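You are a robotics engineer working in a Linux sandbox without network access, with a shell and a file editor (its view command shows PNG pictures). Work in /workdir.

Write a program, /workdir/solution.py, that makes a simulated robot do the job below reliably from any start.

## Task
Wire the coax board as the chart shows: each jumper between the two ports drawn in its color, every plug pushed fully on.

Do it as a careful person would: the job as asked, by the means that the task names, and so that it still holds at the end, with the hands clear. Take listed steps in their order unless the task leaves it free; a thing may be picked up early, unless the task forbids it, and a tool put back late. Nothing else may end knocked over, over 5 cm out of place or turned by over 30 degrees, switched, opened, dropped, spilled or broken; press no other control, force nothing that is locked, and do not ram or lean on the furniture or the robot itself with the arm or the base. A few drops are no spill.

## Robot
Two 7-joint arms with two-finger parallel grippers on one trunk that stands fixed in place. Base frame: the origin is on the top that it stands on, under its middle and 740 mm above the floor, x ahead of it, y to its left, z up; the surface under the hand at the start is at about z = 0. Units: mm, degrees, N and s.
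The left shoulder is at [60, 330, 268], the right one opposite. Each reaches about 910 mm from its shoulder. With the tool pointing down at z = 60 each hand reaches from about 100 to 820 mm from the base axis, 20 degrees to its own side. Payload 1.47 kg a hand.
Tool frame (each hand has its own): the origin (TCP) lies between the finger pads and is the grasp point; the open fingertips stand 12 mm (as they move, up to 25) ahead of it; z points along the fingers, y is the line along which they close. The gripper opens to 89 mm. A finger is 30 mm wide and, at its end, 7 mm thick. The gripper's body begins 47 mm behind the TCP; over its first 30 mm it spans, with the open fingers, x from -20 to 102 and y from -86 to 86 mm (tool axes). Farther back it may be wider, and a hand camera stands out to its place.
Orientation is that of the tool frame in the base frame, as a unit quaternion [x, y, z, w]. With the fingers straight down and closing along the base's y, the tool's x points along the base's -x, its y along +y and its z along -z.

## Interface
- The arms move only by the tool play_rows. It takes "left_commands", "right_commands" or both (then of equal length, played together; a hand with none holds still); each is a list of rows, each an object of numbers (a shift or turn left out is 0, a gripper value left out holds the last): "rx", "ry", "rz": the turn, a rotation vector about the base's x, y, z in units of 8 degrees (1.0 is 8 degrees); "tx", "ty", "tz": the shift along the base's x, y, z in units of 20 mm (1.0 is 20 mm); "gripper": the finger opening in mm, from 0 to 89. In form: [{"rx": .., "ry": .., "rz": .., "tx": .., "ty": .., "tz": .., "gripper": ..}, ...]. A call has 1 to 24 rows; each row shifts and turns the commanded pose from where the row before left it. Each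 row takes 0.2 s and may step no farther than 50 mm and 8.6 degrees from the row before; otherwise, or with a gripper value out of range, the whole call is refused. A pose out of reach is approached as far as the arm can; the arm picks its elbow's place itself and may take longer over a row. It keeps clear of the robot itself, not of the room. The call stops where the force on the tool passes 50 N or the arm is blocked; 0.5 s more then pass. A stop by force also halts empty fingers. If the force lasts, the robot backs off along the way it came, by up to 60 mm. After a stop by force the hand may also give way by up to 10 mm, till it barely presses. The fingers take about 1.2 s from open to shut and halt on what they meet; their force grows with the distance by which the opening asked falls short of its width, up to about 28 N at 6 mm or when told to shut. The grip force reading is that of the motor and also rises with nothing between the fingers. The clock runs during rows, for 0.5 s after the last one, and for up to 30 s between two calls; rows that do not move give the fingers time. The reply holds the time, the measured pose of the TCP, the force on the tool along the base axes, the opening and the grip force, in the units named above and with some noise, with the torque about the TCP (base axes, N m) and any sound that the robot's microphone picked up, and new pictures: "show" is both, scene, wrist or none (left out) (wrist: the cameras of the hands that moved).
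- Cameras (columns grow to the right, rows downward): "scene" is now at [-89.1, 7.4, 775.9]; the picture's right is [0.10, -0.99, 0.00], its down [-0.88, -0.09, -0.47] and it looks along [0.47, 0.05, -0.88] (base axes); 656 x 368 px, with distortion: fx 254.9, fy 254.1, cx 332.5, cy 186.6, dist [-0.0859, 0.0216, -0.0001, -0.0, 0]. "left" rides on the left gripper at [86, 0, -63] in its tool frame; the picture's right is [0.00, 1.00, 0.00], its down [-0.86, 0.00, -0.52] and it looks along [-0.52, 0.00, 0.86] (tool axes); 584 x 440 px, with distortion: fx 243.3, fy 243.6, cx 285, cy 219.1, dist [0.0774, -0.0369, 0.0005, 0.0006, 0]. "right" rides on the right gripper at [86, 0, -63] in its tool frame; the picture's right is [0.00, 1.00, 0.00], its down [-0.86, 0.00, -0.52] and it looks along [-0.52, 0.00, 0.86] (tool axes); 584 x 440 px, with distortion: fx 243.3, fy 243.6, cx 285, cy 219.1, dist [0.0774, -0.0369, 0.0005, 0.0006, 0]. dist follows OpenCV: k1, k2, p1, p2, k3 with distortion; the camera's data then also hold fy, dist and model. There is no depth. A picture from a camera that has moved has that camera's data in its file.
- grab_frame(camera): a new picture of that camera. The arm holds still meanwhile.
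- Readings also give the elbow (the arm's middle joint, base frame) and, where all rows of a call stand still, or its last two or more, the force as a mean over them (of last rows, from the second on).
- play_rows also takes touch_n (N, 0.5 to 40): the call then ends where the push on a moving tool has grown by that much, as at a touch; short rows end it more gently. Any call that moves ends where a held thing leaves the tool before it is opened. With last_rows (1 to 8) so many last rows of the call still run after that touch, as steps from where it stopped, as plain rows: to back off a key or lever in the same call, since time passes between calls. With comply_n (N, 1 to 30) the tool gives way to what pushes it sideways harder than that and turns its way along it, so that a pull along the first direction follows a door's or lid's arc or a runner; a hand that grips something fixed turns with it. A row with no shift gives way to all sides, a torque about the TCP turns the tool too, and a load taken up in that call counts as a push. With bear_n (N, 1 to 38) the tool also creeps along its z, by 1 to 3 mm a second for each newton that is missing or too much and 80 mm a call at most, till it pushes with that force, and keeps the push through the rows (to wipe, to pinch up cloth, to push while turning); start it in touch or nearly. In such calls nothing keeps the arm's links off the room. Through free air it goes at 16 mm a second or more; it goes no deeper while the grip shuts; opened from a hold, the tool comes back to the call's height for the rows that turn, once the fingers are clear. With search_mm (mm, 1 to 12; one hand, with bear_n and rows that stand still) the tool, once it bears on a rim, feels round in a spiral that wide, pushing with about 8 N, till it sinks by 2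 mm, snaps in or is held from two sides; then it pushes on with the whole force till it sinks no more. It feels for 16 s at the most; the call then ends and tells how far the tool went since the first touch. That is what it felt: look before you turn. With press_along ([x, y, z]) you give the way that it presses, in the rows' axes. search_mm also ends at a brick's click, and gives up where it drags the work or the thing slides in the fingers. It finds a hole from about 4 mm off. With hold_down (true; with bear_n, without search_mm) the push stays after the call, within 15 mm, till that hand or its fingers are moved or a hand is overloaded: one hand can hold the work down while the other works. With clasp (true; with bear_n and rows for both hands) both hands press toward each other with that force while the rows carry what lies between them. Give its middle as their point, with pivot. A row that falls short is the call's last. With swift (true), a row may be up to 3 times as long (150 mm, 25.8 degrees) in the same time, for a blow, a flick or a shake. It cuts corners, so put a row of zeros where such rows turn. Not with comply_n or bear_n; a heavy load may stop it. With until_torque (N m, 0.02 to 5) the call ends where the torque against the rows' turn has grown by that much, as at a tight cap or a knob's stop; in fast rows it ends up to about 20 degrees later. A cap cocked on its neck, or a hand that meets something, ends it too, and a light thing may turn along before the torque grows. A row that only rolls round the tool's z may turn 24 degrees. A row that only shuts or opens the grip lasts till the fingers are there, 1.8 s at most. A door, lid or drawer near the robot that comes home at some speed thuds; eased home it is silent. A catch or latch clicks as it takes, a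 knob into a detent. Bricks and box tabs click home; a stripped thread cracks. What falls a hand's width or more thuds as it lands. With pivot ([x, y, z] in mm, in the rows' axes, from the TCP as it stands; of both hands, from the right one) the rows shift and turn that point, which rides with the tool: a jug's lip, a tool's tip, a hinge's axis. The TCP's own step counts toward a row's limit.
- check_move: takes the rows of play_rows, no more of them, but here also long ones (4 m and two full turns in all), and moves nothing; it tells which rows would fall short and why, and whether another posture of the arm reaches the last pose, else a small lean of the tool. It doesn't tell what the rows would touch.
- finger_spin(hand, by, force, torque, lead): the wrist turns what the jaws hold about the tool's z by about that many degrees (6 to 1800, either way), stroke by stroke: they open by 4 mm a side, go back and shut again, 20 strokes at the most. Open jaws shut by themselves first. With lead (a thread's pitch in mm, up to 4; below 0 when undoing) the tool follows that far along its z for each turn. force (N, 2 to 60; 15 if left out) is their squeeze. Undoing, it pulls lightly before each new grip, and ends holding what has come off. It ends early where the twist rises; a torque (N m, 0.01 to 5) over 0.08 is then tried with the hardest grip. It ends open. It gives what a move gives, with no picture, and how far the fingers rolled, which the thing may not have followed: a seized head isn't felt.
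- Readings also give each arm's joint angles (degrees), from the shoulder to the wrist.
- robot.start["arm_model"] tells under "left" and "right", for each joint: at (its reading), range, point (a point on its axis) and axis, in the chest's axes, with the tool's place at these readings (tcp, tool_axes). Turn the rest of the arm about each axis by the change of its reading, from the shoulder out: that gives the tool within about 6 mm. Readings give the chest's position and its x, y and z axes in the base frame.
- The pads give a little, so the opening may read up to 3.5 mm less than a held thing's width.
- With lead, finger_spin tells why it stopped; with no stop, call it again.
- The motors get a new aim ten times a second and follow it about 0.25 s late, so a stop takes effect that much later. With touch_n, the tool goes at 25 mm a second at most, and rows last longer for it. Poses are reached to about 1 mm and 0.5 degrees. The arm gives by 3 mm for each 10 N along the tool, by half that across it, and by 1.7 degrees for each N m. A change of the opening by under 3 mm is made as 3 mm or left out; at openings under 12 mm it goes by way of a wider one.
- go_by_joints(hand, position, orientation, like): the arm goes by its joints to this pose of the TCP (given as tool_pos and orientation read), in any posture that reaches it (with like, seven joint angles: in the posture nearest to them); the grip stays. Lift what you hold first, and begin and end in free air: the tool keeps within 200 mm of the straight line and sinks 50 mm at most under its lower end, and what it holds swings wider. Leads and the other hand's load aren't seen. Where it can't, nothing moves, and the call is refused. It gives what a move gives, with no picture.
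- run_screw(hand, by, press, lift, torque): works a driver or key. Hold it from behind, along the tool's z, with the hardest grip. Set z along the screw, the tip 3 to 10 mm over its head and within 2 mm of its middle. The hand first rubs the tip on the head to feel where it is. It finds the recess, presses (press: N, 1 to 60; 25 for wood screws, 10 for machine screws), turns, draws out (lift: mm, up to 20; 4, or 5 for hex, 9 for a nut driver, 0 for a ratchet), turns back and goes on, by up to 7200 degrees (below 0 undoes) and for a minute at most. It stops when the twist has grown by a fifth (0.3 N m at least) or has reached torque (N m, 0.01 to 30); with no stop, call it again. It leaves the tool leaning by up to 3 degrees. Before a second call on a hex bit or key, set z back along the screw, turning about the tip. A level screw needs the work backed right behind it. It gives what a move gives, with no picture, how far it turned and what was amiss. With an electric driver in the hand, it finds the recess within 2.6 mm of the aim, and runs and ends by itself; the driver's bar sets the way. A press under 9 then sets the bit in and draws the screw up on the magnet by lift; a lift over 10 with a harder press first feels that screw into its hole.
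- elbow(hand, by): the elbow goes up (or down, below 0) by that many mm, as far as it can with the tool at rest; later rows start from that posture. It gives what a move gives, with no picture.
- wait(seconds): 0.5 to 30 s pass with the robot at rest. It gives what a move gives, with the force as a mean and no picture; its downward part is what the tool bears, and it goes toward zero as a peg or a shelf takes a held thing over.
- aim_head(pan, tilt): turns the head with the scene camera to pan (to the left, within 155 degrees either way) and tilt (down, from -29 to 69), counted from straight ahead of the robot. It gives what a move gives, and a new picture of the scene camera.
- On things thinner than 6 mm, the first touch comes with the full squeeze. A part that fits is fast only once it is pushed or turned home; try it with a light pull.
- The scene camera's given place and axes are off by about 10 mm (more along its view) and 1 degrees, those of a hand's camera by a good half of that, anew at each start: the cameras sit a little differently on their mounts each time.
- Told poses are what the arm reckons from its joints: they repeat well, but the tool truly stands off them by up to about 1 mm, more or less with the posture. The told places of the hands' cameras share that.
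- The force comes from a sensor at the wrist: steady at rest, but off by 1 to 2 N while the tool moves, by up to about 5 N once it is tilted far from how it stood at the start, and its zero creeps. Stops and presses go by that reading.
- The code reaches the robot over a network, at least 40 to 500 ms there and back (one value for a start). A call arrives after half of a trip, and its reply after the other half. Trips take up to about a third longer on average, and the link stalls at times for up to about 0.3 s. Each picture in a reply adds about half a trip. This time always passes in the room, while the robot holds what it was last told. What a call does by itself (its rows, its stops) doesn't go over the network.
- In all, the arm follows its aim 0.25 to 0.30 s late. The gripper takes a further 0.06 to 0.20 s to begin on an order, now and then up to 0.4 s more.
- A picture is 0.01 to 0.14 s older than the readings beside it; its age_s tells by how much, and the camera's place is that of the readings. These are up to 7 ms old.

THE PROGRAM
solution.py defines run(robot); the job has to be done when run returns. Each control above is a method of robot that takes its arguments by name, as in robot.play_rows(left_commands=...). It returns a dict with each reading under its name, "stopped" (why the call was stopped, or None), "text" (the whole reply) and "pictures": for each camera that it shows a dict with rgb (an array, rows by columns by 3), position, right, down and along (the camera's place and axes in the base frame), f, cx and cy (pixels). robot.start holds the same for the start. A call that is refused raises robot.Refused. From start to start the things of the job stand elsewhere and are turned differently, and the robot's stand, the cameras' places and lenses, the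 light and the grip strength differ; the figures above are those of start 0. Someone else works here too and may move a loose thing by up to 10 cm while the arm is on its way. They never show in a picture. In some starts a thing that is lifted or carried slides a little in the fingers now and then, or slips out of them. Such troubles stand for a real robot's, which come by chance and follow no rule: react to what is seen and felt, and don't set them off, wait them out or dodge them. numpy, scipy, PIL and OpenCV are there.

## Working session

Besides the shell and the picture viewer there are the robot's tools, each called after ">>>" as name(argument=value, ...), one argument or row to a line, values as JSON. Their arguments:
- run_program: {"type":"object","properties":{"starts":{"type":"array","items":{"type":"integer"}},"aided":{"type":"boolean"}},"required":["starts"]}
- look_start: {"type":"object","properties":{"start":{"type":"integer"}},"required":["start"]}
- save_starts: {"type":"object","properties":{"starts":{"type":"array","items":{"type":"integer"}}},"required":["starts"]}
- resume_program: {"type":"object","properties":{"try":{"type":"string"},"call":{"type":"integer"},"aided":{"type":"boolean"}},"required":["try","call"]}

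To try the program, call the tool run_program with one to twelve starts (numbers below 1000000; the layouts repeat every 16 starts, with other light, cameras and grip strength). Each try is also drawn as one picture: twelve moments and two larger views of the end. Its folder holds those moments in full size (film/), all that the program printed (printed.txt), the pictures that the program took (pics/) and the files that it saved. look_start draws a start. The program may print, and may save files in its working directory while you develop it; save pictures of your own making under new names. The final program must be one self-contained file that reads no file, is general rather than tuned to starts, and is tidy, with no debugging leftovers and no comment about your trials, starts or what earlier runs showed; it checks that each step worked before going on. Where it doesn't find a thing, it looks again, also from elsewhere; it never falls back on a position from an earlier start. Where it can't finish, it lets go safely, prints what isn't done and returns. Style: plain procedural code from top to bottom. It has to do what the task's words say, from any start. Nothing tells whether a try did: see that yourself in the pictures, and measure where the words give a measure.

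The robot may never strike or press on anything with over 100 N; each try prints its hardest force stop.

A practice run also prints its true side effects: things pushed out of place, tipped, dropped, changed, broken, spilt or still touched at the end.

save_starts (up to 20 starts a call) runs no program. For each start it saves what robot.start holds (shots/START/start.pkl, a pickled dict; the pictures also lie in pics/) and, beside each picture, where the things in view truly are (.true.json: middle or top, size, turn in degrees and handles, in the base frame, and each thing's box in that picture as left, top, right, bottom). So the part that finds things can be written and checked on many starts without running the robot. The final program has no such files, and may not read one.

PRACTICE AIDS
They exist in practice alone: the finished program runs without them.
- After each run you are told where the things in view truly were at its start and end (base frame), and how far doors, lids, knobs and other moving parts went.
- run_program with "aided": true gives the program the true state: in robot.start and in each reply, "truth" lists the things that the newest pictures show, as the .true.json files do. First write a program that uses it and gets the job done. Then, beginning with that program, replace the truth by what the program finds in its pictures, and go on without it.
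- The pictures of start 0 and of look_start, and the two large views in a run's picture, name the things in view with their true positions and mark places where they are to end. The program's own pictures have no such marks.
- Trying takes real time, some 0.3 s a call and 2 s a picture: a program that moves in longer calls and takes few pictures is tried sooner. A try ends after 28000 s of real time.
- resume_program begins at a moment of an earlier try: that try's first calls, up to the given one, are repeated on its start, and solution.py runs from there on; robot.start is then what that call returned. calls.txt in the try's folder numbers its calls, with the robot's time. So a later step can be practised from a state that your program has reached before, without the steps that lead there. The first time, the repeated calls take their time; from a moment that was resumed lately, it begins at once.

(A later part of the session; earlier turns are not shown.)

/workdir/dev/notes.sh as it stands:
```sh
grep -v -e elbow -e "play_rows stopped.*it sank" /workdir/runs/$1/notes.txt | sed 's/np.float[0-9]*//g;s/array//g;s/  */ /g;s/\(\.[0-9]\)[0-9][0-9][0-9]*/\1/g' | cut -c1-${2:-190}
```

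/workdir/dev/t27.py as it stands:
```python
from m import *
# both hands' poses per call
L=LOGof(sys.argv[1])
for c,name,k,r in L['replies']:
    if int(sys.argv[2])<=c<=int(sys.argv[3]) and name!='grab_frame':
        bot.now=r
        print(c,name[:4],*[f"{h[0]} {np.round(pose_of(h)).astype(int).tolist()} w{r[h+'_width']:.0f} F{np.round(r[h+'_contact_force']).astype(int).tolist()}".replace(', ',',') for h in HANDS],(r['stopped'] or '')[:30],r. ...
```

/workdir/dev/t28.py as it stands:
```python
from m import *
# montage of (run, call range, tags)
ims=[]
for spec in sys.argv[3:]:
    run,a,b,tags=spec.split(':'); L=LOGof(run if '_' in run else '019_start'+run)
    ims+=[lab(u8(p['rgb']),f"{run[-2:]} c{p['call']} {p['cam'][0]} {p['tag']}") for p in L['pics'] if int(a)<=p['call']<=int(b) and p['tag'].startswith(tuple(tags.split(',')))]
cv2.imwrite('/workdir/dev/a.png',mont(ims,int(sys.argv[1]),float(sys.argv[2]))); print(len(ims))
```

>>> run_program(
  starts=[101,105,107,108,111,128,100,106,109,99,110,103],
)

```text
start 101: the program ran to its end; ended at 1210 s after 406 calls; force stops 0; side effects: none; picture: runs/026_start101/film.png
truly, at the start (base frame, mm): orange coax jumper middle [116.0, -35.0, 3.0]; orange coax plug middle [107.0, 71.0, 7.0], turned 68.0 degrees; orange coax plug middle [155.0, 64.0, 7.0], turned 22.0 degrees; white coax jumper middle [345.0, 617.0, 3.0]; white coax plug middle [290.0, 526.0, 7.0], turned -9.0 degrees; white coax plug middle [335.0, 511.0, 7.0], turned 157.0 degrees; red coax jumper middle [77.0, 583.0, 3.0]; red coax plug middle [104.0, 480.0, 7.0], turned 47.0 degrees; red coax plug middle [146.0, 502.0, 7.0], turned -159.0 degrees; blue coax jumper middle [458.0, -78.0, 3.0]; blue coax plug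 middle [389.0, 3.0, 7.0], turned 42.0 degrees; blue coax plug middle [431.0, 26.0, 7.0], turned 37.0 degrees; green coax jumper middle [543.0, 565.0, 3.0]; green coax plug middle [518.0, 461.0, 7.0], turned 9.0 degrees; green coax plug middle [566.0, 461.0, 7.0], turned 174.0 degrees; wiring chart middle [602.0, 124.0, 133.0], turned -96.0 degrees
truly, at the end (base frame, mm): orange coax jumper middle [330.0, 448.0, 104.0]; orange coax plug middle [380.0, 390.0, 59.0], turned 75.0 degrees; orange coax plug middle [252.0, 403.0, 59.0], turned -57.0 degrees; white coax jumper middle [192.0, 267.0, 96.0]; white coax plug middle [252.0, 226.0, 59.0], turned -70.0 degrees; white coax plug middle [252.0, 313.0, 59.0], turned 117.0 degrees; red coax jumper middle [313.0, 206.0, 83.0]; red coax plug middle [252.0, 182.0, 59.0], turned -66.0 degrees; red coax plug middle [380.0, 143.0, 59.0], turned 96.0 degrees; blue coax jumper middle [276.0, 241.0, 105.0]; blue coax plug middle [380.0, 284.0, 59.0], turned -111.0 degrees; blue coax plug middle [252.0, 138.0, 59.0], turned 96.0 degrees; green coax jumper middle [280.0, 178.0, 107.0]; green coax plug middle [252.0, 94.0, 59.0], turned -79.0 degrees; green coax plug middle [380.0, 190.0, 59.0], turned 100.0 degrees
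All jumpers are wired as the chart shows.

start 105: the program ran to its end; ended at 1061 s after 408 calls; force stops 0; side effects: none; picture: runs/026_start105/film.png
truly, at the start (base frame, mm): orange coax jumper middle [178.0, -95.0, 3.0]; orange coax plug middle [221.0, 2.0, 7.0], turned 40.0 degrees; orange coax plug middle [260.0, -27.0, 7.0], turned -7.0 degrees; white coax jumper middle [395.0, 589.0, 4.0]; white coax plug middle [332.0, 504.0, 7.0], turned -22.0 degrees; white coax plug middle [375.0, 484.0, 7.0], turned -23.0 degrees; red coax jumper middle [213.0, 616.0, 3.0]; red coax plug middle [171.0, 518.0, 7.0], turned 9.0 degrees; red coax plug middle [218.0, 509.0, 7.0], turned 163.0 degrees; blue coax jumper middle [304.0, -123.0, 3.0]; blue coax plug middle [334.0, -20.0, 7.0], turned 14.0 degrees; blue coax plug middle [376.0, -44.0, 7.0], turned -19.0 degrees; green coax jumper middle [430.0, 643.0, 3.0]; green coax plug middle [417.0, 537.0, 7.0], turned 14.0 degrees; green coax plug middle [465.0, 543.0, 7.0], turned -178.0 degrees; wiring chart middle [650.0, 148.0, 133.0], turned -87.0 degrees
truly, at the end (base frame, mm): orange coax jumper middle [361.0, 364.0, 68.0]; orange coax plug middle [302.0, 403.0, 59.0], turned -58.0 degrees; orange coax plug middle [430.0, 390.0, 59.0], turned 22.0 degrees; white coax jumper middle [242.0, 267.0, 94.0]; white coax plug middle [302.0, 226.0, 59.0], turned -63.0 degrees; white coax plug middle [302.0, 313.0, 59.0], turned 122.0 degrees; red coax jumper middle [377.0, 163.0, 153.0]; red coax plug middle [430.0, 143.0, 59.0], turned 120.0 degrees; red coax plug middle [302.0, 182.0, 59.0], turned -106.0 degrees; blue coax jumper middle [330.0, 241.0, 103.0]; blue coax plug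 middle [430.0, 284.0, 59.0], turned -118.0 degrees; blue coax plug middle [302.0, 138.0, 59.0], turned 29.0 degrees; green coax jumper middle [377.0, 140.0, 150.0]; green coax plug middle [302.0, 94.0, 59.0], turned 79.0 degrees; green coax plug middle [430.0, 190.0, 59.0], turned -115.0 degrees
All jumpers are wired as the chart shows.

start 107: the program ran to its end; ended at 1160 s after 426 calls; force stops 0; side effects: none; picture: runs/026_start107/film.png
truly, at the start (base frame, mm): orange coax jumper middle [177.0, -45.0, 5.0]; orange coax plug middle [100.0, 29.0, 7.0], turned 36.0 degrees; orange coax plug middle [128.0, 46.0, 7.0], turned 38.0 degrees; white coax jumper middle [331.0, 626.0, 3.0]; white coax plug middle [303.0, 523.0, 7.0], turned 7.0 degrees; white coax plug middle [351.0, 521.0, 7.0], turned 173.0 degrees; red coax jumper middle [211.0, 581.0, 3.0]; blue coax jumper middle [234.0, -88.0, 5.0]; blue coax plug middle [269.0, 9.0, 7.0], turned 147.0 degrees; blue coax plug middle [312.0, -9.0, 7.0], turned 146.0 degrees; green coax jumper middle [579.0, 580.0, 3.0]; green coax plug middle [523.0, 488.0, 7.0], turned -9.0 degrees; green coax plug middle [569.0, 474.0, 7.0], turned 157.0 degrees; wiring chart middle [556.0, 152.0, 133.0], turned -100.0 degrees
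truly, at the end (base frame, mm): orange coax jumper middle [333.0, 450.0, 115.0]; orange coax plug middle [380.0, 390.0, 59.0], turned 50.0 degrees; orange coax plug middle [252.0, 403.0, 59.0], turned -11.0 degrees; white coax jumper middle [206.0, 270.0, 76.0]; white coax plug middle [252.0, 226.0, 59.0], turned -110.0 degrees; white coax plug middle [252.0, 313.0, 59.0], turned 176.0 degrees; red coax jumper middle [322.0, 133.0, 149.0]; red coax plug middle [379.0, 142.0, 60.0], turned 127.0 degrees; red coax plug middle [253.0, 181.0, 60.0], turned -105.0 degrees; blue coax jumper middle [327.0, 200.0, 140.0]; blue coax plug middle [252.0, 138.0, 59.0], turned 76.0 degrees; blue coax plug middle [380.0, 284.0, 59.0], turned -69.0 degrees; green coax jumper middle [333.0, 135.0, 148.0]; green coax plug middle [380.0, 190.0, 59.0], turned 114.0 degrees; green coax plug middle [252.0, 94.0, 59.0], turned -99.0 degrees
All jumpers are wired as the chart shows.

start 108: the program ran to its end; ended at 1148 s after 409 calls; force stops 0; side effects: cx white lead is still touched; picture: runs/026_start108/film.png
truly, at the start (base frame, mm): orange coax jumper middle [75.0, -138.0, 3.0]; orange coax plug middle [107.0, -37.0, 7.0], turned 46.0 degrees; orange coax plug middle [149.0, -61.0, 7.0], turned -1.0 degrees; white coax jumper middle [244.0, 592.0, 3.0]; white coax plug middle [261.0, 487.0, 7.0], turned 32.0 degrees; white coax plug middle [306.0, 505.0, 7.0], turned -163.0 degrees; blue coax jumper middle [415.0, -126.0, 3.0]; blue coax plug middle [368.0, -30.0, 7.0], turned 56.0 degrees; blue coax plug middle [414.0, -18.0, 7.0], turned 24.0 degrees; green coax jumper middle [409.0, 588.0, 3.0]; green coax plug middle [373.0, 488.0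, 7.0], turned 2.0 degrees; green coax plug middle [420.0, 482.0, 7.0], turned 168.0 degrees; wiring chart middle [562.0, 281.0, 133.0], turned -94.0 degrees
truly, at the end (base frame, mm): orange coax jumper middle [255.0, 360.0, 74.0]; orange coax plug middle [202.0, 403.0, 59.0], turned -73.0 degrees; orange coax plug middle [330.0, 390.0, 59.0], turned 34.0 degrees; white coax jumper middle [143.0, 259.0, 112.0]; white coax plug middle [202.0, 226.0, 59.0], turned -69.0 degrees; white coax plug middle [202.0, 313.0, 59.0], turned 112.0 degrees; red coax jumper middle [257.0, 203.0, 90.0]; red coax plug middle [202.0, 182.0, 59.0], turned -51.0 degrees; red coax plug middle [330.0, 143.0, 59.0], turned 95.0 degrees; blue coax jumper middle [283.0, 194.0, 102.0]; blue coax plug middle [202.0, 138.0, 59.0], turned 92.0 degrees; blue coax plug middle [330.0, 284.0, 59.0], turned -133.0 degrees; green coax jumper middle [272.0, 145.0, 150.0]; green coax plug middle [330.0, 190.0, 59.0], turned 89.0 degrees; green coax plug middle [202.0, 94.0, 59.0], turned -82.0 degrees
All jumpers are wired as the chart shows.

start 111: the program ran to its end; ended at 1199 s after 404 calls; force stops 0; side effects: none; picture: runs/026_start111/film.png
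truly, at the start (base frame, mm): orange coax jumper middle [93.0, -115.0, 3.0]; orange coax plug middle [107.0, -9.0, 7.0], turned 56.0 degrees; orange coax plug middle [152.0, -26.0, 7.0], turned 9.0 degrees; white coax jumper middle [346.0, 614.0, 3.0]; white coax plug middle [295.0, 520.0, 7.0], turned -6.0 degrees; white coax plug middle [342.0, 508.0, 7.0], turned 160.0 degrees; red coax jumper middle [106.0, 593.0, 3.0]; red coax plug middle [83.0, 489.0, 7.0], turned 20.0 degrees; red coax plug middle [131.0, 490.0, 7.0], turned 174.0 degrees; blue coax jumper middle [430.0, -73.0, 3.0]; blue coax plug middle [348.0, -4.0, 7.0], turned 80.0 degrees; blue coax plug middle [386.0, 25.0, 7.0], turned 48.0 degrees; green coax jumper middle [477.0, 602.0, 3.0]; green coax plug middle [402.0, 526.0, 7.0], turned -22.0 degrees; green coax plug middle [443.0, 501.0, 7.0], turned 143.0 degrees
truly, at the end (base frame, mm): orange coax jumper middle [304.0, 359.0, 74.0]; orange coax plug middle [252.0, 403.0, 59.0], turned -74.0 degrees; orange coax plug middle [380.0, 390.0, 59.0], turned 39.0 degrees; white coax jumper middle [196.0, 268.0, 86.0]; white coax plug middle [252.0, 226.0, 59.0], turned -80.0 degrees; white coax plug middle [252.0, 313.0, 59.0], turned 142.0 degrees; red coax jumper middle [328.0, 165.0, 153.0]; red coax plug middle [380.0, 143.0, 59.0], turned 112.0 degrees; red coax plug middle [252.0, 182.0, 59.0], turned -106.0 degrees; blue coax jumper middle [278.0, 238.0, 103.0]; blue coax plug middle [380.0, 284.0, 59.0], turned -78.0 degrees; blue coax plug middle [252.0, 138.0, 59.0], turned 96.0 degrees; green coax jumper middle [280.0, 177.0, 106.0]; green coax plug middle [252.0, 94.0, 59.0], turned -84.0 degrees; green coax plug middle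 [380.0, 190.0, 59.0], turned 101.0 degrees
All jumpers are wired as the chart shows.

start 128: the program ran to its end; ended at 1131 s after 417 calls; force stops 0; side effects: none; picture: runs/026_start128/film.png
truly, at the start (base frame, mm): orange coax jumper middle [111.0, -65.0, 3.0]; orange coax plug middle [119.0, 41.0, 7.0], turned 60.0 degrees; orange coax plug middle [165.0, 27.0, 7.0], turned 13.0 degrees; white coax jumper middle [653.0, 476.0, 3.0]; white coax plug middle [585.0, 394.0, 7.0], turned -17.0 degrees; white coax plug middle [628.0, 373.0, 7.0], turned 148.0 degrees; red coax jumper middle [399.0, 529.0, 3.0]; red coax plug middle [343.0, 438.0, 7.0], turned 1.0 degrees; red coax plug middle [389.0, 423.0, 7.0], turned 155.0 degrees; blue coax jumper middle [166.0, -159.0, 3.0]; blue coax plug middle [169.0, -52.0, 7.0], turned 29.0 degrees; blue coax plug middle [215.0, -64.0, 7.0], turned -4.0 degrees; green coax jumper middle [779.0, 264.0, 3.0]; green coax plug middle [691.0, 205.0, 7.0], turned -34.0 degrees; green coax plug middle [726.0, 172.0, 7.0], turned 132.0 degrees; wiring chart middle [565.0, -26.0, 133.0], turned -131.0 degrees
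truly, at the end (base frame, mm): orange coax jumper middle [548.0, 300.0, 123.0]; orange coax plug middle [544.0, 219.0, 59.0], turned 28.0 degrees; orange coax plug middle [463.0, 319.0, 59.0], turned -56.0 degrees; white coax jumper middle [327.0, 253.0, 78.0]; white coax plug middle [338.0, 194.0, 59.0], turned -86.0 degrees; white coax plug middle [399.0, 255.0, 59.0], turned 148.0 degrees; red coax jumper middle [357.0, 130.0, 68.0]; red coax plug middle [307.0, 163.0, 59.0], turned -136.0 degrees; red coax plug middle [370.0, 45.0, 59.0], turned 78.0 degrees; blue coax jumper middle [371.0, 145.0, 82.0]; blue coax plug middle [470.0, 144.0, 59.0], turned -40.0 degrees; blue coax plug middle [276.0, 131.0, 59.0], turned -30.0 degrees; green coax jumper middle [332.0, 68.0, 147.0]; green coax plug middle [403.0, 78.0, 59.0], turned 101.0 degrees; green coax plug middle [245.0, 100.0, 59.0], turned -150.0 degrees; wiring chart middle [565.0, -26.0, 133.0], turned -131.0 degrees
red jumper: the hands are in each other's way
red jumper: the hands are in each other's way
All jumpers are wired as the chart shows.

start 100: the program ran to its end; ended at 1089 s after 402 calls; force stops 0; side effects: none; picture: runs/026_start100/film.png
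truly, at the start (base frame, mm): orange coax jumper middle [96.0, -56.0, 3.0]; orange coax plug middle [123.0, 47.0, 7.0], turned 49.0 degrees; orange coax plug middle [165.0, 25.0, 7.0], turned 3.0 degrees; white coax jumper middle [330.0, 655.0, 3.0]; white coax plug middle [283.0, 560.0, 7.0], turned -4.0 degrees; white coax plug middle [329.0, 549.0, 7.0], turned 162.0 degrees; red coax jumper middle [98.0, 559.0, 3.0]; red coax plug middle [127.0, 456.0, 7.0], turned 48.0 degrees; red coax plug middle [169.0, 479.0, 7.0], turned -158.0 degrees; blue coax jumper middle [237.0, -132.0, 3.0]; blue coax plug middle [221.0, -27.0, 7.0], turned 39.0 degrees; blue coax plug middle [269.0, -30.0, 7.0], turned 7.0 degrees; green coax jumper middle [474.0, 581.0, 3.0]; green coax plug middle [413.0, 493.0, 7.0], turned -12.0 degrees; green coax plug middle [458.0, 476.0, 7.0], turned 153.0 degrees; wiring chart middle [605.0, 340.0, 133.0], turned -93.0 degrees
truly, at the end (base frame, mm): orange coax jumper middle [330.0, 449.0, 107.0]; orange coax plug middle [380.0, 390.0, 59.0], turned 74.0 degrees; orange coax plug middle [252.0, 403.0, 59.0], turned -55.0 degrees; white coax jumper middle [196.0, 268.0, 89.0]; white coax plug middle [252.0, 226.0, 59.0], turned -76.0 degrees; white coax plug middle [252.0, 313.0, 59.0], turned 137.0 degrees; red coax jumper middle [313.0, 206.0, 85.0]; red coax plug middle [252.0, 182.0, 59.0], turned -70.0 degrees; red coax plug middle [380.0, 143.0, 59.0], turned 100.0 degrees; blue coax jumper middle [281.0, 238.0, 106.0]; blue coax plug middle [380.0, 284.0, 59.0], turned -119.0 degrees; blue coax plug middle [252.0, 138.0, 59.0], turned 2.0 degrees; green coax jumper middle [280.0, 177.0, 109.0]; green coax plug middle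 [252.0, 94.0, 59.0], turned -80.0 degrees; green coax plug middle [380.0, 190.0, 59.0], turned 101.0 degrees
All jumpers are wired as the chart shows.

start 106: the program ran to its end; ended at 1693 s after 559 calls; force stops 0; side effects: none; picture: runs/026_start106/film.png
truly, at the start (base frame, mm): orange coax jumper middle [188.0, -10.0, 3.0]; orange coax plug middle [158.0, 92.0, 7.0], turned 80.0 degrees; orange coax plug middle [206.0, 95.0, 7.0], turned 33.0 degrees; white coax jumper middle [351.0, 587.0, 5.0]; white coax plug middle [348.0, 481.0, 7.0], turned 9.0 degrees; white coax plug middle [390.0, 489.0, 7.0], turned 11.0 degrees; red coax jumper middle [295.0, 578.0, 3.0]; red coax plug middle [226.0, 502.0, 7.0], turned 150.0 degrees; red coax plug middle [263.0, 472.0, 7.0], turned 150.0 degrees; blue coax jumper middle [336.0, -117.0, 3.0]; blue coax plug middle [333.0, -10.0, 7.0], turned 31.0 degrees; blue coax plug middle [380.0, -20.0, 7.0], turned -1.0 degrees; green coax jumper middle [502.0, 574.0, 3.0]; green coax plug middle [482.0, 470.0, 7.0], turned 165.0 degrees; green coax plug middle [530.0, 470.0, 7.0], turned 176.0 degrees; wiring chart middle [635.0, 127.0, 133.0], turned -79.0 degrees
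truly, at the end (base frame, mm): orange coax jumper middle [359.0, 348.0, 102.0]; orange coax plug middle [302.0, 403.0, 59.0], turned -44.0 degrees; orange coax plug middle [430.0, 390.0, 59.0], turned 87.0 degrees; white coax jumper middle [272.0, 268.0, 63.0]; white coax plug middle [302.0, 226.0, 59.0], turned -159.0 degrees; white coax plug middle [302.0, 313.0, 59.0], turned -174.0 degrees; red coax jumper middle [351.0, 212.0, 103.0]; red coax plug middle [302.0, 182.0, 59.0], turned -27.0 degrees; red coax plug middle [430.0, 143.0, 59.0], turned 51.0 degrees; blue coax jumper middle [331.0, 238.0, 105.0]; blue coax plug middle [430.0, 284.0, 59.0], turned -119.0 degrees; blue coax plug middle [302.0, 138.0, 59.0], turned 18.0 degrees; green coax jumper middle [334.0, 171.0, 79.0]; green coax plug middle [302.0, 94.0, 59.0], turned -76.0 degrees; green coax plug middle [430.0, 190.0, 60.0], turned 137.0 degrees
red jumper: the left hand is caught
red jumper: there is no clear way for the arm
red jumper: the plug does not go on OFFICE
All jumpers are wired as the chart shows.

start 109: the program ran to its end; ended at 1133 s after 409 calls; force stops 0; side effects: none; picture: runs/026_start109/film.png
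truly, at the start (base frame, mm): orange coax jumper middle [212.0, -40.0, 3.0]; orange coax plug middle [146.0, 43.0, 7.0], turned 102.0 degrees; orange coax plug middle [189.0, 64.0, 7.0], turned 56.0 degrees; white coax jumper middle [351.0, 589.0, 3.0]; white coax plug middle [332.0, 485.0, 7.0], turned 12.0 degrees; white coax plug middle [380.0, 487.0, 7.0], turned 178.0 degrees; red coax jumper middle [223.0, 655.0, 3.0]; red coax plug middle [223.0, 548.0, 7.0], turned 32.0 degrees; red coax plug middle [270.0, 559.0, 7.0], turned -174.0 degrees; blue coax jumper middle [434.0, -144.0, 3.0]; blue coax plug middle [373.0, -57.0, 7.0], turned 65.0 degrees; blue coax plug middle [417.0, -39.0, 7.0], turned 33.0 degrees; green coax jumper middle [445.0, 589.0, 3.0]; green coax plug middle [416.0, 487.0, 7.0], turned 7.0 degrees; green coax plug middle [463.0, 485.0, 7.0], turned 172.0 degrees; wiring chart middle [655.0, 304.0, 133.0], turned -89.0 degrees
truly, at the end (base frame, mm): orange coax jumper middle [383.0, 446.0, 98.0]; orange coax plug middle [430.0, 390.0, 59.0], turned 61.0 degrees; orange coax plug middle [302.0, 403.0, 59.0], turned -70.0 degrees; white coax jumper middle [241.0, 269.0, 97.0]; white coax plug middle [302.0, 226.0, 59.0], turned -67.0 degrees; white coax plug middle [302.0, 313.0, 59.0], turned 116.0 degrees; red coax jumper middle [378.0, 217.0, 109.0]; red coax plug middle [430.0, 143.0, 59.0], turned 77.0 degrees; red coax plug middle [302.0, 182.0, 59.0], turned -95.0 degrees; blue coax jumper middle [328.0, 241.0, 103.0]; blue coax plug middle [430.0, 284.0, 59.0], turned -118.0 degrees; blue coax plug middle [302.0, 138.0, 59.0], turned 49.0 degrees; green coax jumper middle [331.0, 178.0, 114.0]; green coax plug middle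 [302.0, 94.0, 59.0], turned -78.0 degrees; green coax plug middle [430.0, 190.0, 59.0], turned 97.0 degrees
All jumpers are wired as the chart shows.

start 99: the program ran to its end; ended at 1724 s after 598 calls; force stops 0; side effects: none; picture: runs/026_start99/film.png
truly, at the start (base frame, mm): orange coax jumper middle [228.0, -152.0, 5.0]; orange coax plug middle [190.0, -53.0, 7.0], turned 8.0 degrees; orange coax plug middle [237.0, -46.0, 8.0], turned -5.0 degrees; white coax jumper middle [294.0, 646.0, 5.0]; white coax plug middle [325.0, 545.0, 7.0], turned -149.0 degrees; white coax plug middle [366.0, 569.0, 7.0], turned -148.0 degrees; red coax jumper middle [196.0, 629.0, 3.0]; blue coax jumper middle [273.0, -97.0, 3.0]; blue coax plug middle [292.0, 7.0, 7.0], turned -20.0 degrees; blue coax plug middle [337.0, -10.0, 7.0], turned -20.0 degrees; green coax jumper middle [351.0, 581.0, 3.0]; green coax plug middle [371.0, 476.0, 7.0], turned 51.0 degrees; green coax plug middle [415.0, 496.0, 7.0], turned -166.0 degrees; wiring chart middle [592.0, 351.0, 133.0], turned -92.0 degrees
truly, at the end (base frame, mm): orange coax jumper middle [304.0, 357.0, 75.0]; orange coax plug middle [252.0, 403.0, 59.0], turned -79.0 degrees; orange coax plug middle [380.0, 390.0, 59.0], turned 50.0 degrees; white coax jumper middle [219.0, 289.0, 134.0]; white coax plug middle [253.0, 313.0, 59.0], turned 177.0 degrees; white coax plug middle [252.0, 226.0, 59.0], turned 153.0 degrees; red coax jumper middle [333.0, 212.0, 110.0]; red coax plug middle [380.0, 143.0, 59.0], turned 121.0 degrees; red coax plug middle [252.0, 182.0, 59.0], turned -103.0 degrees; blue coax jumper middle [284.0, 236.0, 121.0]; blue coax plug middle [380.0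, 284.0, 59.0], turned -82.0 degrees; blue coax plug middle [252.0, 138.0, 59.0], turned 22.0 degrees; green coax jumper middle [312.0, 142.0, 144.0]; green coax plug middle [380.0, 190.0, 59.0], turned -48.0 degrees; green coax plug middle [252.0, 94.0, 59.0], turned -32.0 degrees
white jumper: the plug does not go on amplifier OUT
white jumper: the plug does not go on amplifier OUT
white jumper: the plug does not go on amplifier OUT
white jumper: the plug slipped from the hand
white jumper: the plug does not go on splitter IN
All jumpers are wired as the chart shows.

start 110: the program ran to its end; ended at 1269 s after 426 calls; force stops 0; side effects: none; picture: runs/026_start110/film.png
truly, at the start (base frame, mm): orange coax jumper middle [119.0, -43.0, 3.0]; orange coax plug middle [78.0, 55.0, 7.0], turned 86.0 degrees; orange coax plug middle [125.0, 63.0, 7.0], turned 40.0 degrees; white coax jumper middle [314.0, 601.0, 4.0]; white coax plug middle [283.0, 498.0, 7.0], turned 176.0 degrees; white coax plug middle [332.0, 496.0, 7.0], turned 175.0 degrees; red coax jumper middle [71.0, 605.0, 3.0]; red coax plug middle [97.0, 502.0, 7.0], turned 47.0 degrees; red coax plug middle [140.0, 524.0, 7.0], turned -159.0 degrees; blue coax jumper middle [468.0, -93.0, 3.0]; blue coax plug middle [397.0, -12.0, 7.0], turned 71.0 degrees; blue coax plug middle [439.0, 11.0, 7.0], turned 39.0 degrees; green coax jumper middle [353.0, 678.0, 3.0]; green coax plug middle [322.0, 575.0, 7.0], turned 5.0 degrees; green coax plug middle [370.0, 573.0, 7.0], turned 171.0 degrees; wiring chart middle [573.0, 380.0, 133.0], turned -91.0 degrees
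truly, at the end (base frame, mm): orange coax jumper middle [331.0, 449.0, 107.0]; orange coax plug middle [380.0, 390.0, 59.0], turned 66.0 degrees; orange coax plug middle [252.0, 403.0, 59.0], turned -39.0 degrees; white coax jumper middle [290.0, 280.0, 144.0]; white coax plug middle [252.0, 313.0, 59.0], turned 95.0 degrees; white coax plug middle [252.0, 226.0, 59.0], turned -75.0 degrees; red coax jumper middle [311.0, 191.0, 66.0]; red coax plug middle [252.0, 182.0, 59.0], turned -87.0 degrees; red coax plug middle [380.0, 143.0, 59.0], turned 124.0 degrees; blue coax jumper middle [334.0, 203.0, 90.0]; blue coax plug middle [252.0, 138.0, 59.0], turned 78.0 degrees; blue coax plug middle [380.0, 284.0, 59.0], turned -89.0 degrees; green coax jumper middle [280.0, 174.0, 101.0]; green coax plug middle [252.0, 94.0, 59.0], turned -84.0 degrees; green coax plug middle [380.0, 190.0, 59.0], turned 114.0 degrees
All jumpers are wired as the chart shows.

start 103: the program ran to its end; ended at 1137 s after 401 calls; force stops 0; side effects: none; picture: runs/026_start103/film.png
truly, at the start (base frame, mm): orange coax jumper middle [139.0, -68.0, 3.0]; orange coax plug middle [105.0, 35.0, 7.0], turned 21.0 degrees; orange coax plug middle [150.0, 34.0, 7.0], turned 172.0 degrees; white coax jumper middle [367.0, 596.0, 3.0]; white coax plug middle [302.0, 511.0, 7.0], turned -15.0 degrees; white coax plug middle [346.0, 492.0, 7.0], turned 150.0 degrees; red coax jumper middle [149.0, 584.0, 3.0]; red coax plug middle [138.0, 478.0, 7.0], turned 26.0 degrees; red coax plug middle [186.0, 484.0, 7.0], turned -179.0 degrees; blue coax jumper middle [236.0, -91.0, 3.0]; blue coax plug middle [220.0, 10.0, 7.0], turned -2.0 degrees; blue coax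 plug middle [263.0, 16.0, 7.0], turned 11.0 degrees; green coax jumper middle [544.0, 588.0, 3.0]; green coax plug middle [466.0, 516.0, 7.0], turned -24.0 degrees; green coax plug middle [506.0, 489.0, 7.0], turned 141.0 degrees; wiring chart middle [579.0, 195.0, 133.0], turned -85.0 degrees
truly, at the end (base frame, mm): orange coax jumper middle [331.0, 450.0, 105.0]; orange coax plug middle [380.0, 390.0, 59.0], turned 74.0 degrees; orange coax plug middle [252.0, 403.0, 59.0], turned -59.0 degrees; white coax jumper middle [195.0, 268.0, 92.0]; white coax plug middle [252.0, 226.0, 59.0], turned -73.0 degrees; white coax plug middle [252.0, 313.0, 59.0], turned 135.0 degrees; red coax jumper middle [313.0, 197.0, 74.0]; red coax plug middle [252.0, 182.0, 59.0], turned -86.0 degrees; red coax plug middle [380.0, 143.0, 59.0], turned 121.0 degrees; blue coax jumper middle [274.0, 244.0, 107.0]; blue coax plug middle [380.0, 284.0, 59.0], turned -152.0 degrees; blue coax plug middle [252.0, 138.0, 59.0], turned 94.0 degrees; green coax jumper middle [281.0, 175.0, 105.0]; green coax plug middle [252.0, 94.0, 59.0], turned -78.0 degrees; green coax plug middle [380.0, 190.0, 59.0], turned 114.0 degrees
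All jumpers are wired as the chart shows.
```

```bash
cd /workdir; ls runs/026_start108/film | head -20; python3 dev/t27.py 026_start108 395 409 | cut -c1-170; sh dev/notes.sh 026_start99 260 | grep -E "TROUBLE|JAM|push |home|hang |took|near|HOOK" | head -60 | cut -c1-260
```

```text
00_0s.png
01_35s.png
02_71s.png
03_121s.png
04_178s.png
05_278s.png
06_349s.png
07_487s.png
08_687s.png
09_903s.png
10_1009s.png
11_1148s.png
395 play l [268,336,237,-50,-5,0] w88 F[0,0,0] r [370,-443,420,-120,0,0] w28 F[0,0,0]  
397 go_b l [268,336,236,-50,-5,0] w88 F[0,0,1] r [370,-443,420,-120,0,0] w28 F[0,0,0]  
398 play l [362,203,400,-81,0,0] w88 F[0,0,0] r [370,-443,420,-120,0,0] w28 F[0,0,0]  
399 play l [297,185,201,-130,-20,0] w88 F[0,0,1] r [370,-443,420,-120,0,0] w28 F[0,0,0]  
401 play l [273,162,248,-96,-2,0] w88 F[0,1,0] r [370,-443,420,-120,0,0] w28 F[0,0,0]  
402 play l [262,152,208,-40,-5,0] w88 F[0,0,1] r [370,-443,420,-120,0,0] w28 F[0,0,0]  
404 play l [258,157,287,-40,-5,0] w88 F[0,0,0] r [370,-443,420,-120,0,0] w28 F[0,0,0]  
405 go_b l [258,156,287,-40,-5,0] w88 F[0,1,0] r [370,-443,420,-120,0,0] w28 F[0,0,0]  
406 play l [372,414,420,-40,0,0] w88 F[0,0,0] r [370,-443,420,-120,0,0] w28 F[0,0,0]  
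407 play l [301,519,421,34,0,0] w88 F[0,0,0] r [370,-443,420,-120,0,0] w28 F[0,0,0]  
408 play l [226,617,420,110,0,0] w88 F[0,0,0] r [370,-443,420,-120,0,0] w28 F[0,0,0]  
409 go_b l [226,616,420,110,0,0] w88 F[0,0,0] r [370,-443,420,-120,0,0] w28 F[0,0,0]  
[53 161s] hang right [ 307.18 -110.25 69.57] [322.4 -23.3 393.3 79.97 24.94 0.11] [(([ 298.31, -105.98, 73.44]), ([ 0.02, -0.08, 1. ]), (0.64), (0.8))]
[53 161s] near -80 4.5
[57 170s] took 14.8 27.8
[65 187s] hang left [ 308.42 -111.74 70.41] [ 319.3 -174.6 356.3 -80.21 25.44 -0.12] []
[70 197s] hang left [ 308.42 -111.74 70.41] [ 319.3 -174.6 356.3 -80.21 25.44 -0.12] [(([ 305.52, -120.52, 80.69]), ([-0.11, -0.02, 0.99]), (0.89), (0.84))]
[70 197s] near 50 1.5
[74 205s] took 14.8 28.0
[79 238s] push left 5 [254.96 313.73 33.84] [61.14 36.99 0.19] 14.0 None [-1.4, 9.0, 6.9]
[81 251s] push left 9 [250.46 308.72 33.46] [62.31 36.3 -1.8 ] 14.0 None [0.2, 0.4, 1.0]
[81 251s] TROUBLE white jumper the plug does not go on amplifier OUT ['go_on', 'wire', 'push_on']
[92 279s] hang left [ 303.63 -121.64 74.43] [ 339.9 -174.1 360.5 -55.25 24.85 0.16] [(([ 311.03, -125.79, 82.18]), ([-0.1 , -0.06, 0.99]), (0.89), (0.77))]
[92 279s] near 80 4.8
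[96 287s] took 14.4 28.3
[101 314s] push left 5 [250.49 308.37 32.4 ] [62.98 40.5 -1.18] 14.4 None [0.2, -0.5, 1.1]
[103 335s] push left 9 [250.2 307.96 33.07] [64.3 37. -0.6] 14.0 None [0.0, -1.0, 7.5]
[103 335s] TROUBLE white jumper the plug does not go on amplifier OUT ['go_on', 'wire', 'push_on']
[114 362s] hang left [298.85 -86.02 75.69] [ 334.9 -138.5 361.7 -55.44 25.06 0.01] [(([307.7 , -89.62, 82.36]), ([-0.11, -0.1 , 0.99]), (0.85), (0.85))]
[114 362s] near 35 5.4
[118 371s] took 14.8 27.9
[123 403s] push left 5 [252.79 313.12 32.9 ] [32.45 37.04 -0.41] 14.0 None [2.2, -6.0, 10.1]
[125 424s] push left 9 [255.53 313.21 32.96] [34.14 35.42 2.17] 13.7 None [-2.3, 17.7, 8.4]
[125 424s] TROUBLE white jumper the plug does not go on amplifier OUT ['go_on', 'wire', 'push_on']
[137 454s] hang left [ 316.59 -133.27 91.09] [ 352.2 -184.3 384.7 -55.09 8.11 -0.09] []
[142 466s] hang left [ 316.59 -133.27 91.09] [ 352.2 -184.3 384.7 -55.09 8.11 -0.09] [(([ 337.09, -130.67, 106.95]), ([-0.14, -0.01, 0.99]), (0.78), (0.84))]
[142 466s] near 50 0.6
[146 473s] took 11.9 28.1
[151 500s] push left 5 [254.64 314.46 32.14] [32.67 39.17 -1.11] 10.8 None [0.4, -0.3, 1.4]
[151 500s] TROUBLE white jumper the plug slipped from the hand ['go_on', 'wire', 'push_on']
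[201 652s] hang left [ 307.84 -111.7 69.63] [ 323.6 -202.5 402.5 -80.02 25.06 0.39] [(([ 359.2 , -136.34, 97.7 ]), ([-0.1 , -0.07, 0.99]), (0.77), (0.87))]
[201 652s] near 5 9.3
[205 662s] took 14.4 27.8
[215 685s] hang right [ 308.14 -111.12 69.64] [318.9 -48.2 355.9 80.06 25.08 -0.22] []
[220 695s] hang right [ 308.14 -111.12 69.64] [318.9 -48.2 355.8 80.06 25.08 -0.22] [(([ 326.97, -106. , 91.4 ]), ([-0.65, -0.04, 0.76]), (0.79), (0.98))]
[220 695s] near -35 6.6
[224 707s] took 14.0 28.3
[230 729s] push left 5 [252.51 312.91 44.93] [65.16 36.96 0.66] 14.0 None [-0.3, -0.1, 1.1]
[235 735s] home left amplifier OUT 44.8:3/12 41.9:2/12 40.7:3/16* 40.0:4/26 [252.77 313.49 39.94] [0.0, -0.7, 0.9]
[237 744s] push right 5 [247.86 227.82 35.2 ] [-49.5 37.54 0.31] 14.0 None [0.1, 0.1, 1.8]
[239 754s] push right 9 [247.93 228.28 34.8 ] [-49.55 35.6 0.77] 14.0 None [0.5, 0.2, 2.0]
[239 754s] TROUBLE white jumper the plug does not go on splitter IN ['go_on', 'wire', 'push_on']
[251 786s] hang right [298.33 -97.05 73.45] [309.3 -34.1 359.2 80.07 25.32 -0.15] [(([328.57, -87.25, 97.88]), ([-0.57, -0.3 , 0.76]), (0.8), (0.9))]
[251 786s] near -50 1.3
[255 795s] took 13.7 27.9
[260 817s] push left 5 [253.61 313.27 44.45] [17.61 36.96 -2.51] 13.7 None [-0.3, -0.9, 1.3]
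[265 824s] home left amplifier OUT 44.6:3/11 41.5:3/12* 40.5:4/18 40.4:5/29 [253.58 313.35 40.42] [-0.8, -0.8, 1.4]
[267 834s] push right 5 [251.86 226.07 40.47] [-49.96 37.27 1.07] 13.7 snap [0.6, -0.2, 1.8]
[274 843s] home right splitter IN 40.4:3/6 39.8:5/11 39.7:5/15 39.8:4/19 39.8:4/23 39.6:5/28 [251.97 225.98 39.56] [0.5, -0.3, 1.3]
[316 967s] hang left [ 308.35 -111.42 70.58] [ 323. -197.2 394. 99.92 -25. -0.12] [(([ 318.73, -111.93, 78.23]), ([-0.07, 0.06, 1. ]), (0.96), (0.97))]
[316 967s] near 50 0.8
[320 975s] took 14.0 28.3
[330 1002s] hang right [ 306.41 -111.36 69.54] [343.2 -59.3 356.4 54.77 25.2 0.05] [(([ 311.28, -119.35, 70.29]), ([-0.24, -0.09, 0.97]), (0.86), (0.93))]
[330 1002s] near -65 0.2
[334 1011s] took 14.0 28.3
[340 1038s] push left 5 [252.44 404.03 44.32] [77.78 37.05 -2.73] 13.7 None [-0.8, -0.1, 1.4]
[345 1044s] home left amplifier IN 44.5:2/12 43.9:4/20 40.3:3/16* 39.8:4/27 [252.56 403.68 39.76] [0.3, -0.9, 1.5]
[347 1054s] push right 5 [380.46 389.86 44.02] [-63.39 38.65 1.3 ] 14.0 None [0.9, -0.3, 1.5]
[357 1067s] home right LINE 44.1:2/4 44.1:5/8 43.9:3/10 43.0:3/12 40.4:1/12* 39.7:3/15 39.7:4/18 39.8:2/21 39.7:5/24 [380.38 389.46 39.71] [1.0, 1.1, 1.5]
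[388 1157s] hang right [ 307.63 -111.96 70.47] [ 322.7 -27.9 375.1 -100.06 -25.01 -0.01] [(([ 292.25, -118.2 , 66.72]), ([ 0.07, -0.08, 0.99]), (0.61), (0.86))]
[388 1157s] near -80 1.4
[392 1164s] took 14.8 27.9
```

View /workdir/runs/026_start108/film.png

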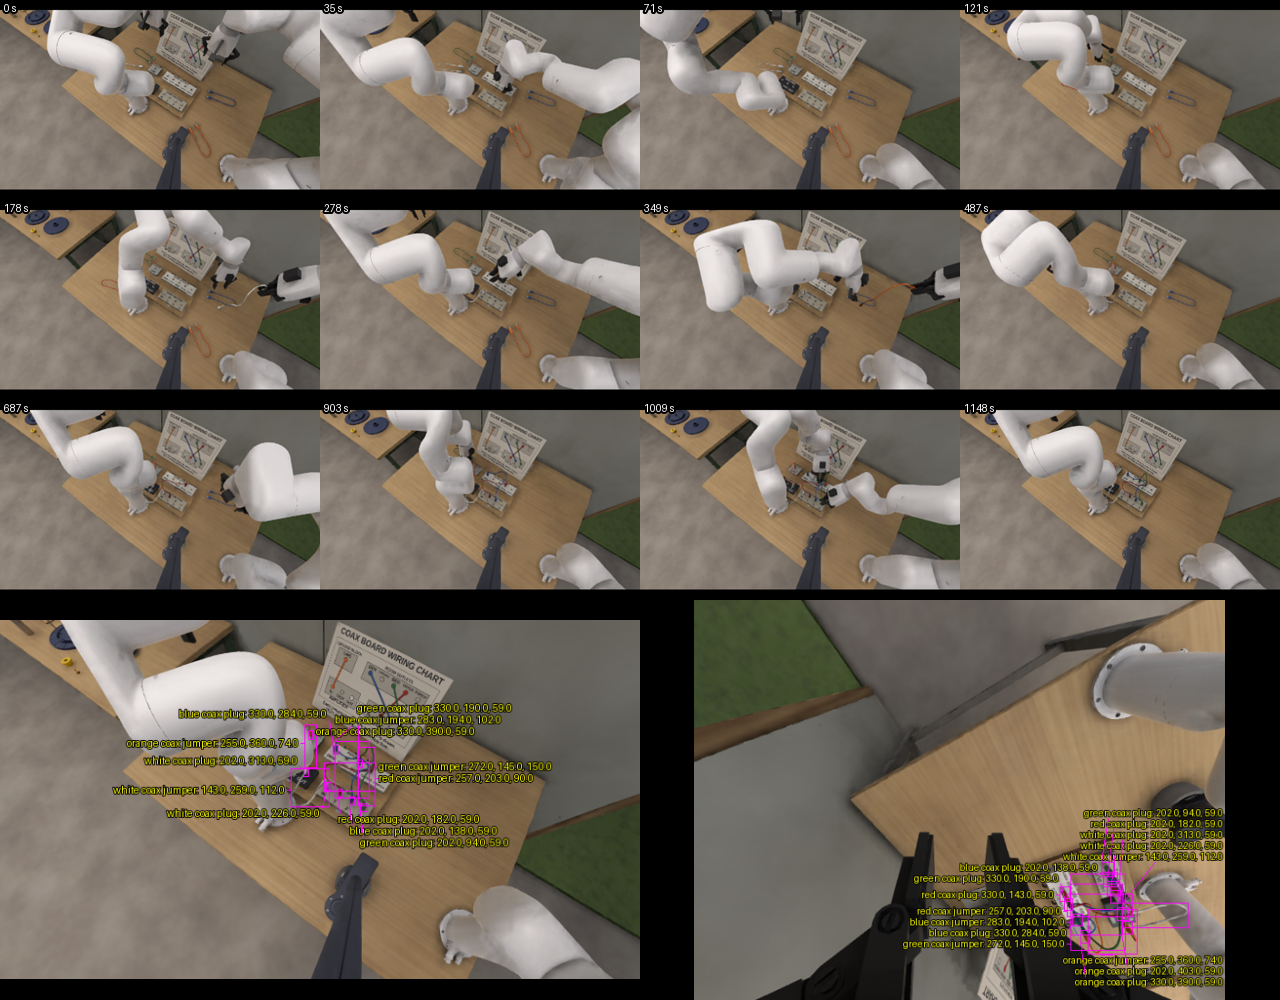

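```bash
cd /workdir; ls -ld --time-style=full-iso runs/026_start108/* | cut -c30-120; for r in runs/02[56]_* runs/019_*; do n=$(basename $r); s=${n#*start}; echo "$((s%16)) $n $(grep -m1 ' cal ' $r/notes.txt | cut -d'[' -f3 | cut -d']' -f1) | $(grep -m1 ' order ' $r/notes.txt | cut -d'[' -f3| tr -d "',]")"; done | sort -n | awk '!s[$1]++'; python3 dev/t28.py 3 1 026_start108:380:410:check
```

```text
9031 1970-01-01 00:00:00.000000000 +0000 runs/026_start108/calls.txt
4096 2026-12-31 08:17:59.648087861 +0000 runs/026_start108/film
4402 1970-01-01 00:00:00.000000000 +0000 runs/026_start108/film.png
2532 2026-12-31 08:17:33.624086910 +0000 runs/026_start108/log.pkl
3962 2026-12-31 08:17:33.596086909 +0000 runs/026_start108/notes.txt
4096 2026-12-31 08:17:01.205149649 +0000 runs/026_start108/pics
  42 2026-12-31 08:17:33.596086909 +0000 runs/026_start108/printed.txt
1528 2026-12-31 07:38:00.331503036 +0000 runs/026_start108/solution.py
0 019_start64 400.12 164.35 -44.99 | red green white orange blue
1 019_start65 315.25 248.22   0.37 | white orange red blue green
2 019_start66 316.88 248.1   -0.13 | white orange red blue green
3 019_start67 314.9  248.58   0.06 | white orange red blue green
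4 019_start68 316.1  248.97   0.05 | white orange red blue green
5 026_start101 316.52 248.91   0.09 | white orange red blue green
6 019_start70 315.67 249.43   0.21 | white orange red green blue
7 019_start71 316.16 247.56   0.08 | white orange red blue green
8 019_start72 315.62 248.87   0.2  | white orange red blue green
9 026_start105 366.08 249.07  -0.09 | white orange red blue green
10 019_start74 365.86 249.04  -0.04 | white orange red blue green
11 026_start107 316.02 248.67  -0.07 | white orange red blue green
12 026_start108 265.12 248.43   0.08 | white orange red blue green
13 019_start77 365.83 248.13  -0.06 | white orange red blue green
14 019_start78 316.15 248.77   0.02 | white orange red blue green
15 026_start111 315.5  248.59   0.15 | white orange red blue green
5
```

View /workdir/dev/a.png

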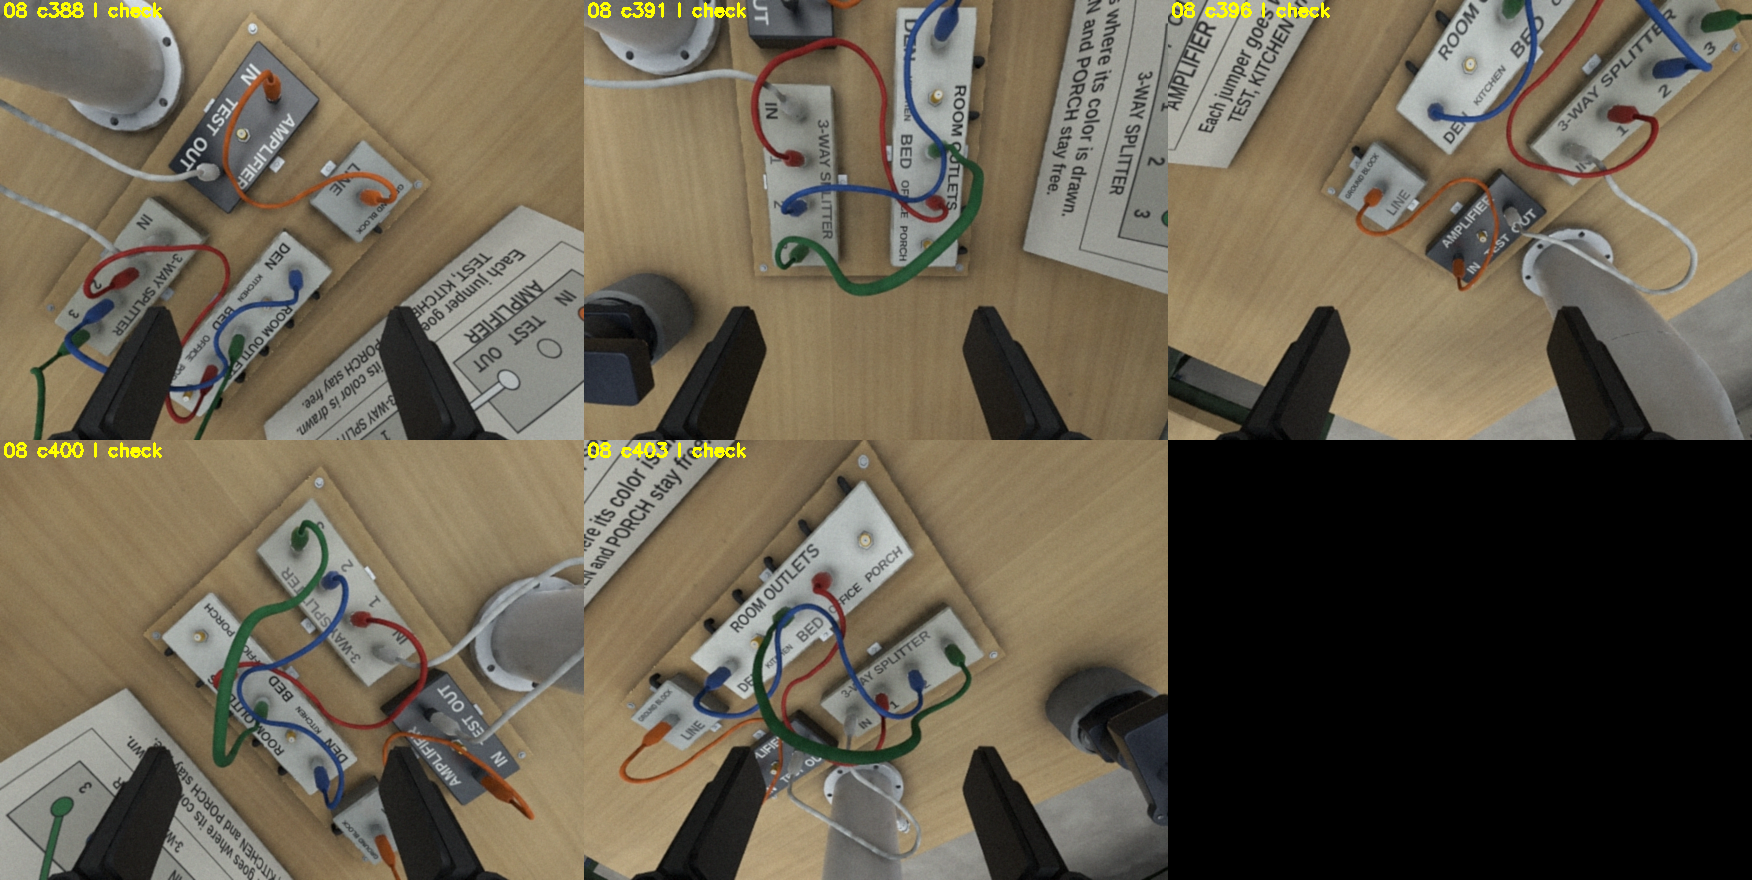

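```bash
cd /workdir; for s in 101 105 107 108 111 100 106 109 103 110; do echo "== $s"; sh dev/notes.sh 026_start$s 200 | awk '/ home right/{exit} /pregrasp|near|push |close white/' | sed 's/^\[\([0-9]*\) [0-9]*s\]/\1/' | awk '{ if ($2=="push") print $1,$2,$3,$8,$9; else if ($2=="close") print $1,$4,$5,$7,$8; else print $1,$2,$3,$4,$5}' | tr '\n' ';'; echo; done; cat dev/resume.py; cat dev/x3.py; python3 dev/t28.py 3 1 026_start110:85:130:survey 026_start110:380:430:check
```

```text
== 101
39 [(([335.36, 510.74, ([0.31, 0.95,;41 pregrasp 18 -108.1 0;54 near -65 0.2 ;66 near 65 0.2 ;75 push left ] [65.52;82 push right [-48.85 37.73;
== 105
44 [(([374.63, 481.71, ([0.38, 0.92,;46 pregrasp 18 -112.6 0;60 near -65 0.7 ;73 near 65 0.2 ;82 push left [65.84 37.06;89 push right [-48.5 39.96;
== 107
41 [(([350.51, 521.21, ([0.03, 1.;43 pregrasp 18 -91.8 0;56 near -50 0.7 ;73 near 50 0.6 ;82 push left [65.91 37.01;89 push right [-48.57 39.82;
== 108
40 [(([262.18, 486.07, ([-0.39, 0.92,;42 pregrasp 18 -66.9 0;55 near -50 1.1 ;68 near 65 0.2 ;77 push left [48.49 36.95;84 push right [-49.62 37.09;
== 111
42 [(([342.25, 506.18, ([0.26, 0.96,;44 pregrasp 18 -105.1 0;57 near -50 0.8 ;69 near 50 0.6 ;78 push left [62.85 37.98;86 push right ] [-48.82;
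== 100
38 [(([329.96, 548.81, ([0.23, 0.97,;41 pregrasp 18 76.7 0;54 near -50 1.0 ;68 near 50 0.5 ;77 push left [64.7 36.67;84 push right [-50.48 36.71;
== 106
41 [(([390.54, 488.75, ([-0.19, 0.98,;43 pregrasp 18 -79.0 0;57 near 10 21.4 ;72 near 65 3.4 ;81 push left [49.22 37.78;88 push right [-48.67 36.87;
== 109
44 [(([380.68, 487.62, ([-0.06, 1.;46 pregrasp 18 -86.5 0;60 near -65 0.2 ;73 near 65 0.2 ;82 push left ] [66.38;89 push right [-50.46 36.85;
== 103
39 [(([345.51, 491.14, ([0.41, 0.91,;42 pregrasp 18 65.6 0;55 near -50 0.9 ;69 near 50 0.6 ;78 push left [64.45 37.84;85 push right [-50.3 36.45;
== 110
37 [(([332.19, 495.88, ([0.05, 1.;39 pregrasp 18 86.9 0;52 near -80 1.0 ;66 near 65 1.3 ;75 push left [64.58 37.46;82 push right [-47.89 39.72;
"""resume.py RUN CALL test.py : solution.py = src + state of that run at its last picture up to CALL + test"""
from m import *
import base64,os
L=LOGof(sys.argv[1]); p=[p for p in L['pics'] if p['call']<=int(sys.argv[2])][-1]
st=dict(p['state'],arms={h:build_arm(L['start'],h) for h in HANDS},head=L['start']['pictures']['scene']['position'],loose=[],side={},missed=[],attempt=0)
print('state of call',p['call'],p['tag'],st['plugged'],{h:v and (v.ready,v.port) for h,v in st['held'].items()})
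src=''.join(open(f).read() for f in sorted(glob.glob('/workdir/src/[a-z]_*.py')))
open('/workdir/solution.py','w').write(src+f'''
import pickle as _p, base64 as _b
def run(robot):
    vars(bot).update(_p.loads(_b.b64decode({base64.b64encode(pickle.dumps(st))!r})))
    bot.robot, bot.now, bot.random, bot.popped = robot, robot.start, np.random.default_rng(0), False
    test()
'''+open(sys.argv[3]).read()+open('/workdir/dev/tail.py').read())
def test():
    bot.plugged[6] = True
    push_on('right', 12)
    bot.held = dict.fromkeys(HANDS)
    free_hands()
    check_plugs()
    bot.plugged.pop(12)
    bot.plugged[12] = False
    wire_jumper('orange')
    check_plugs()
9
```

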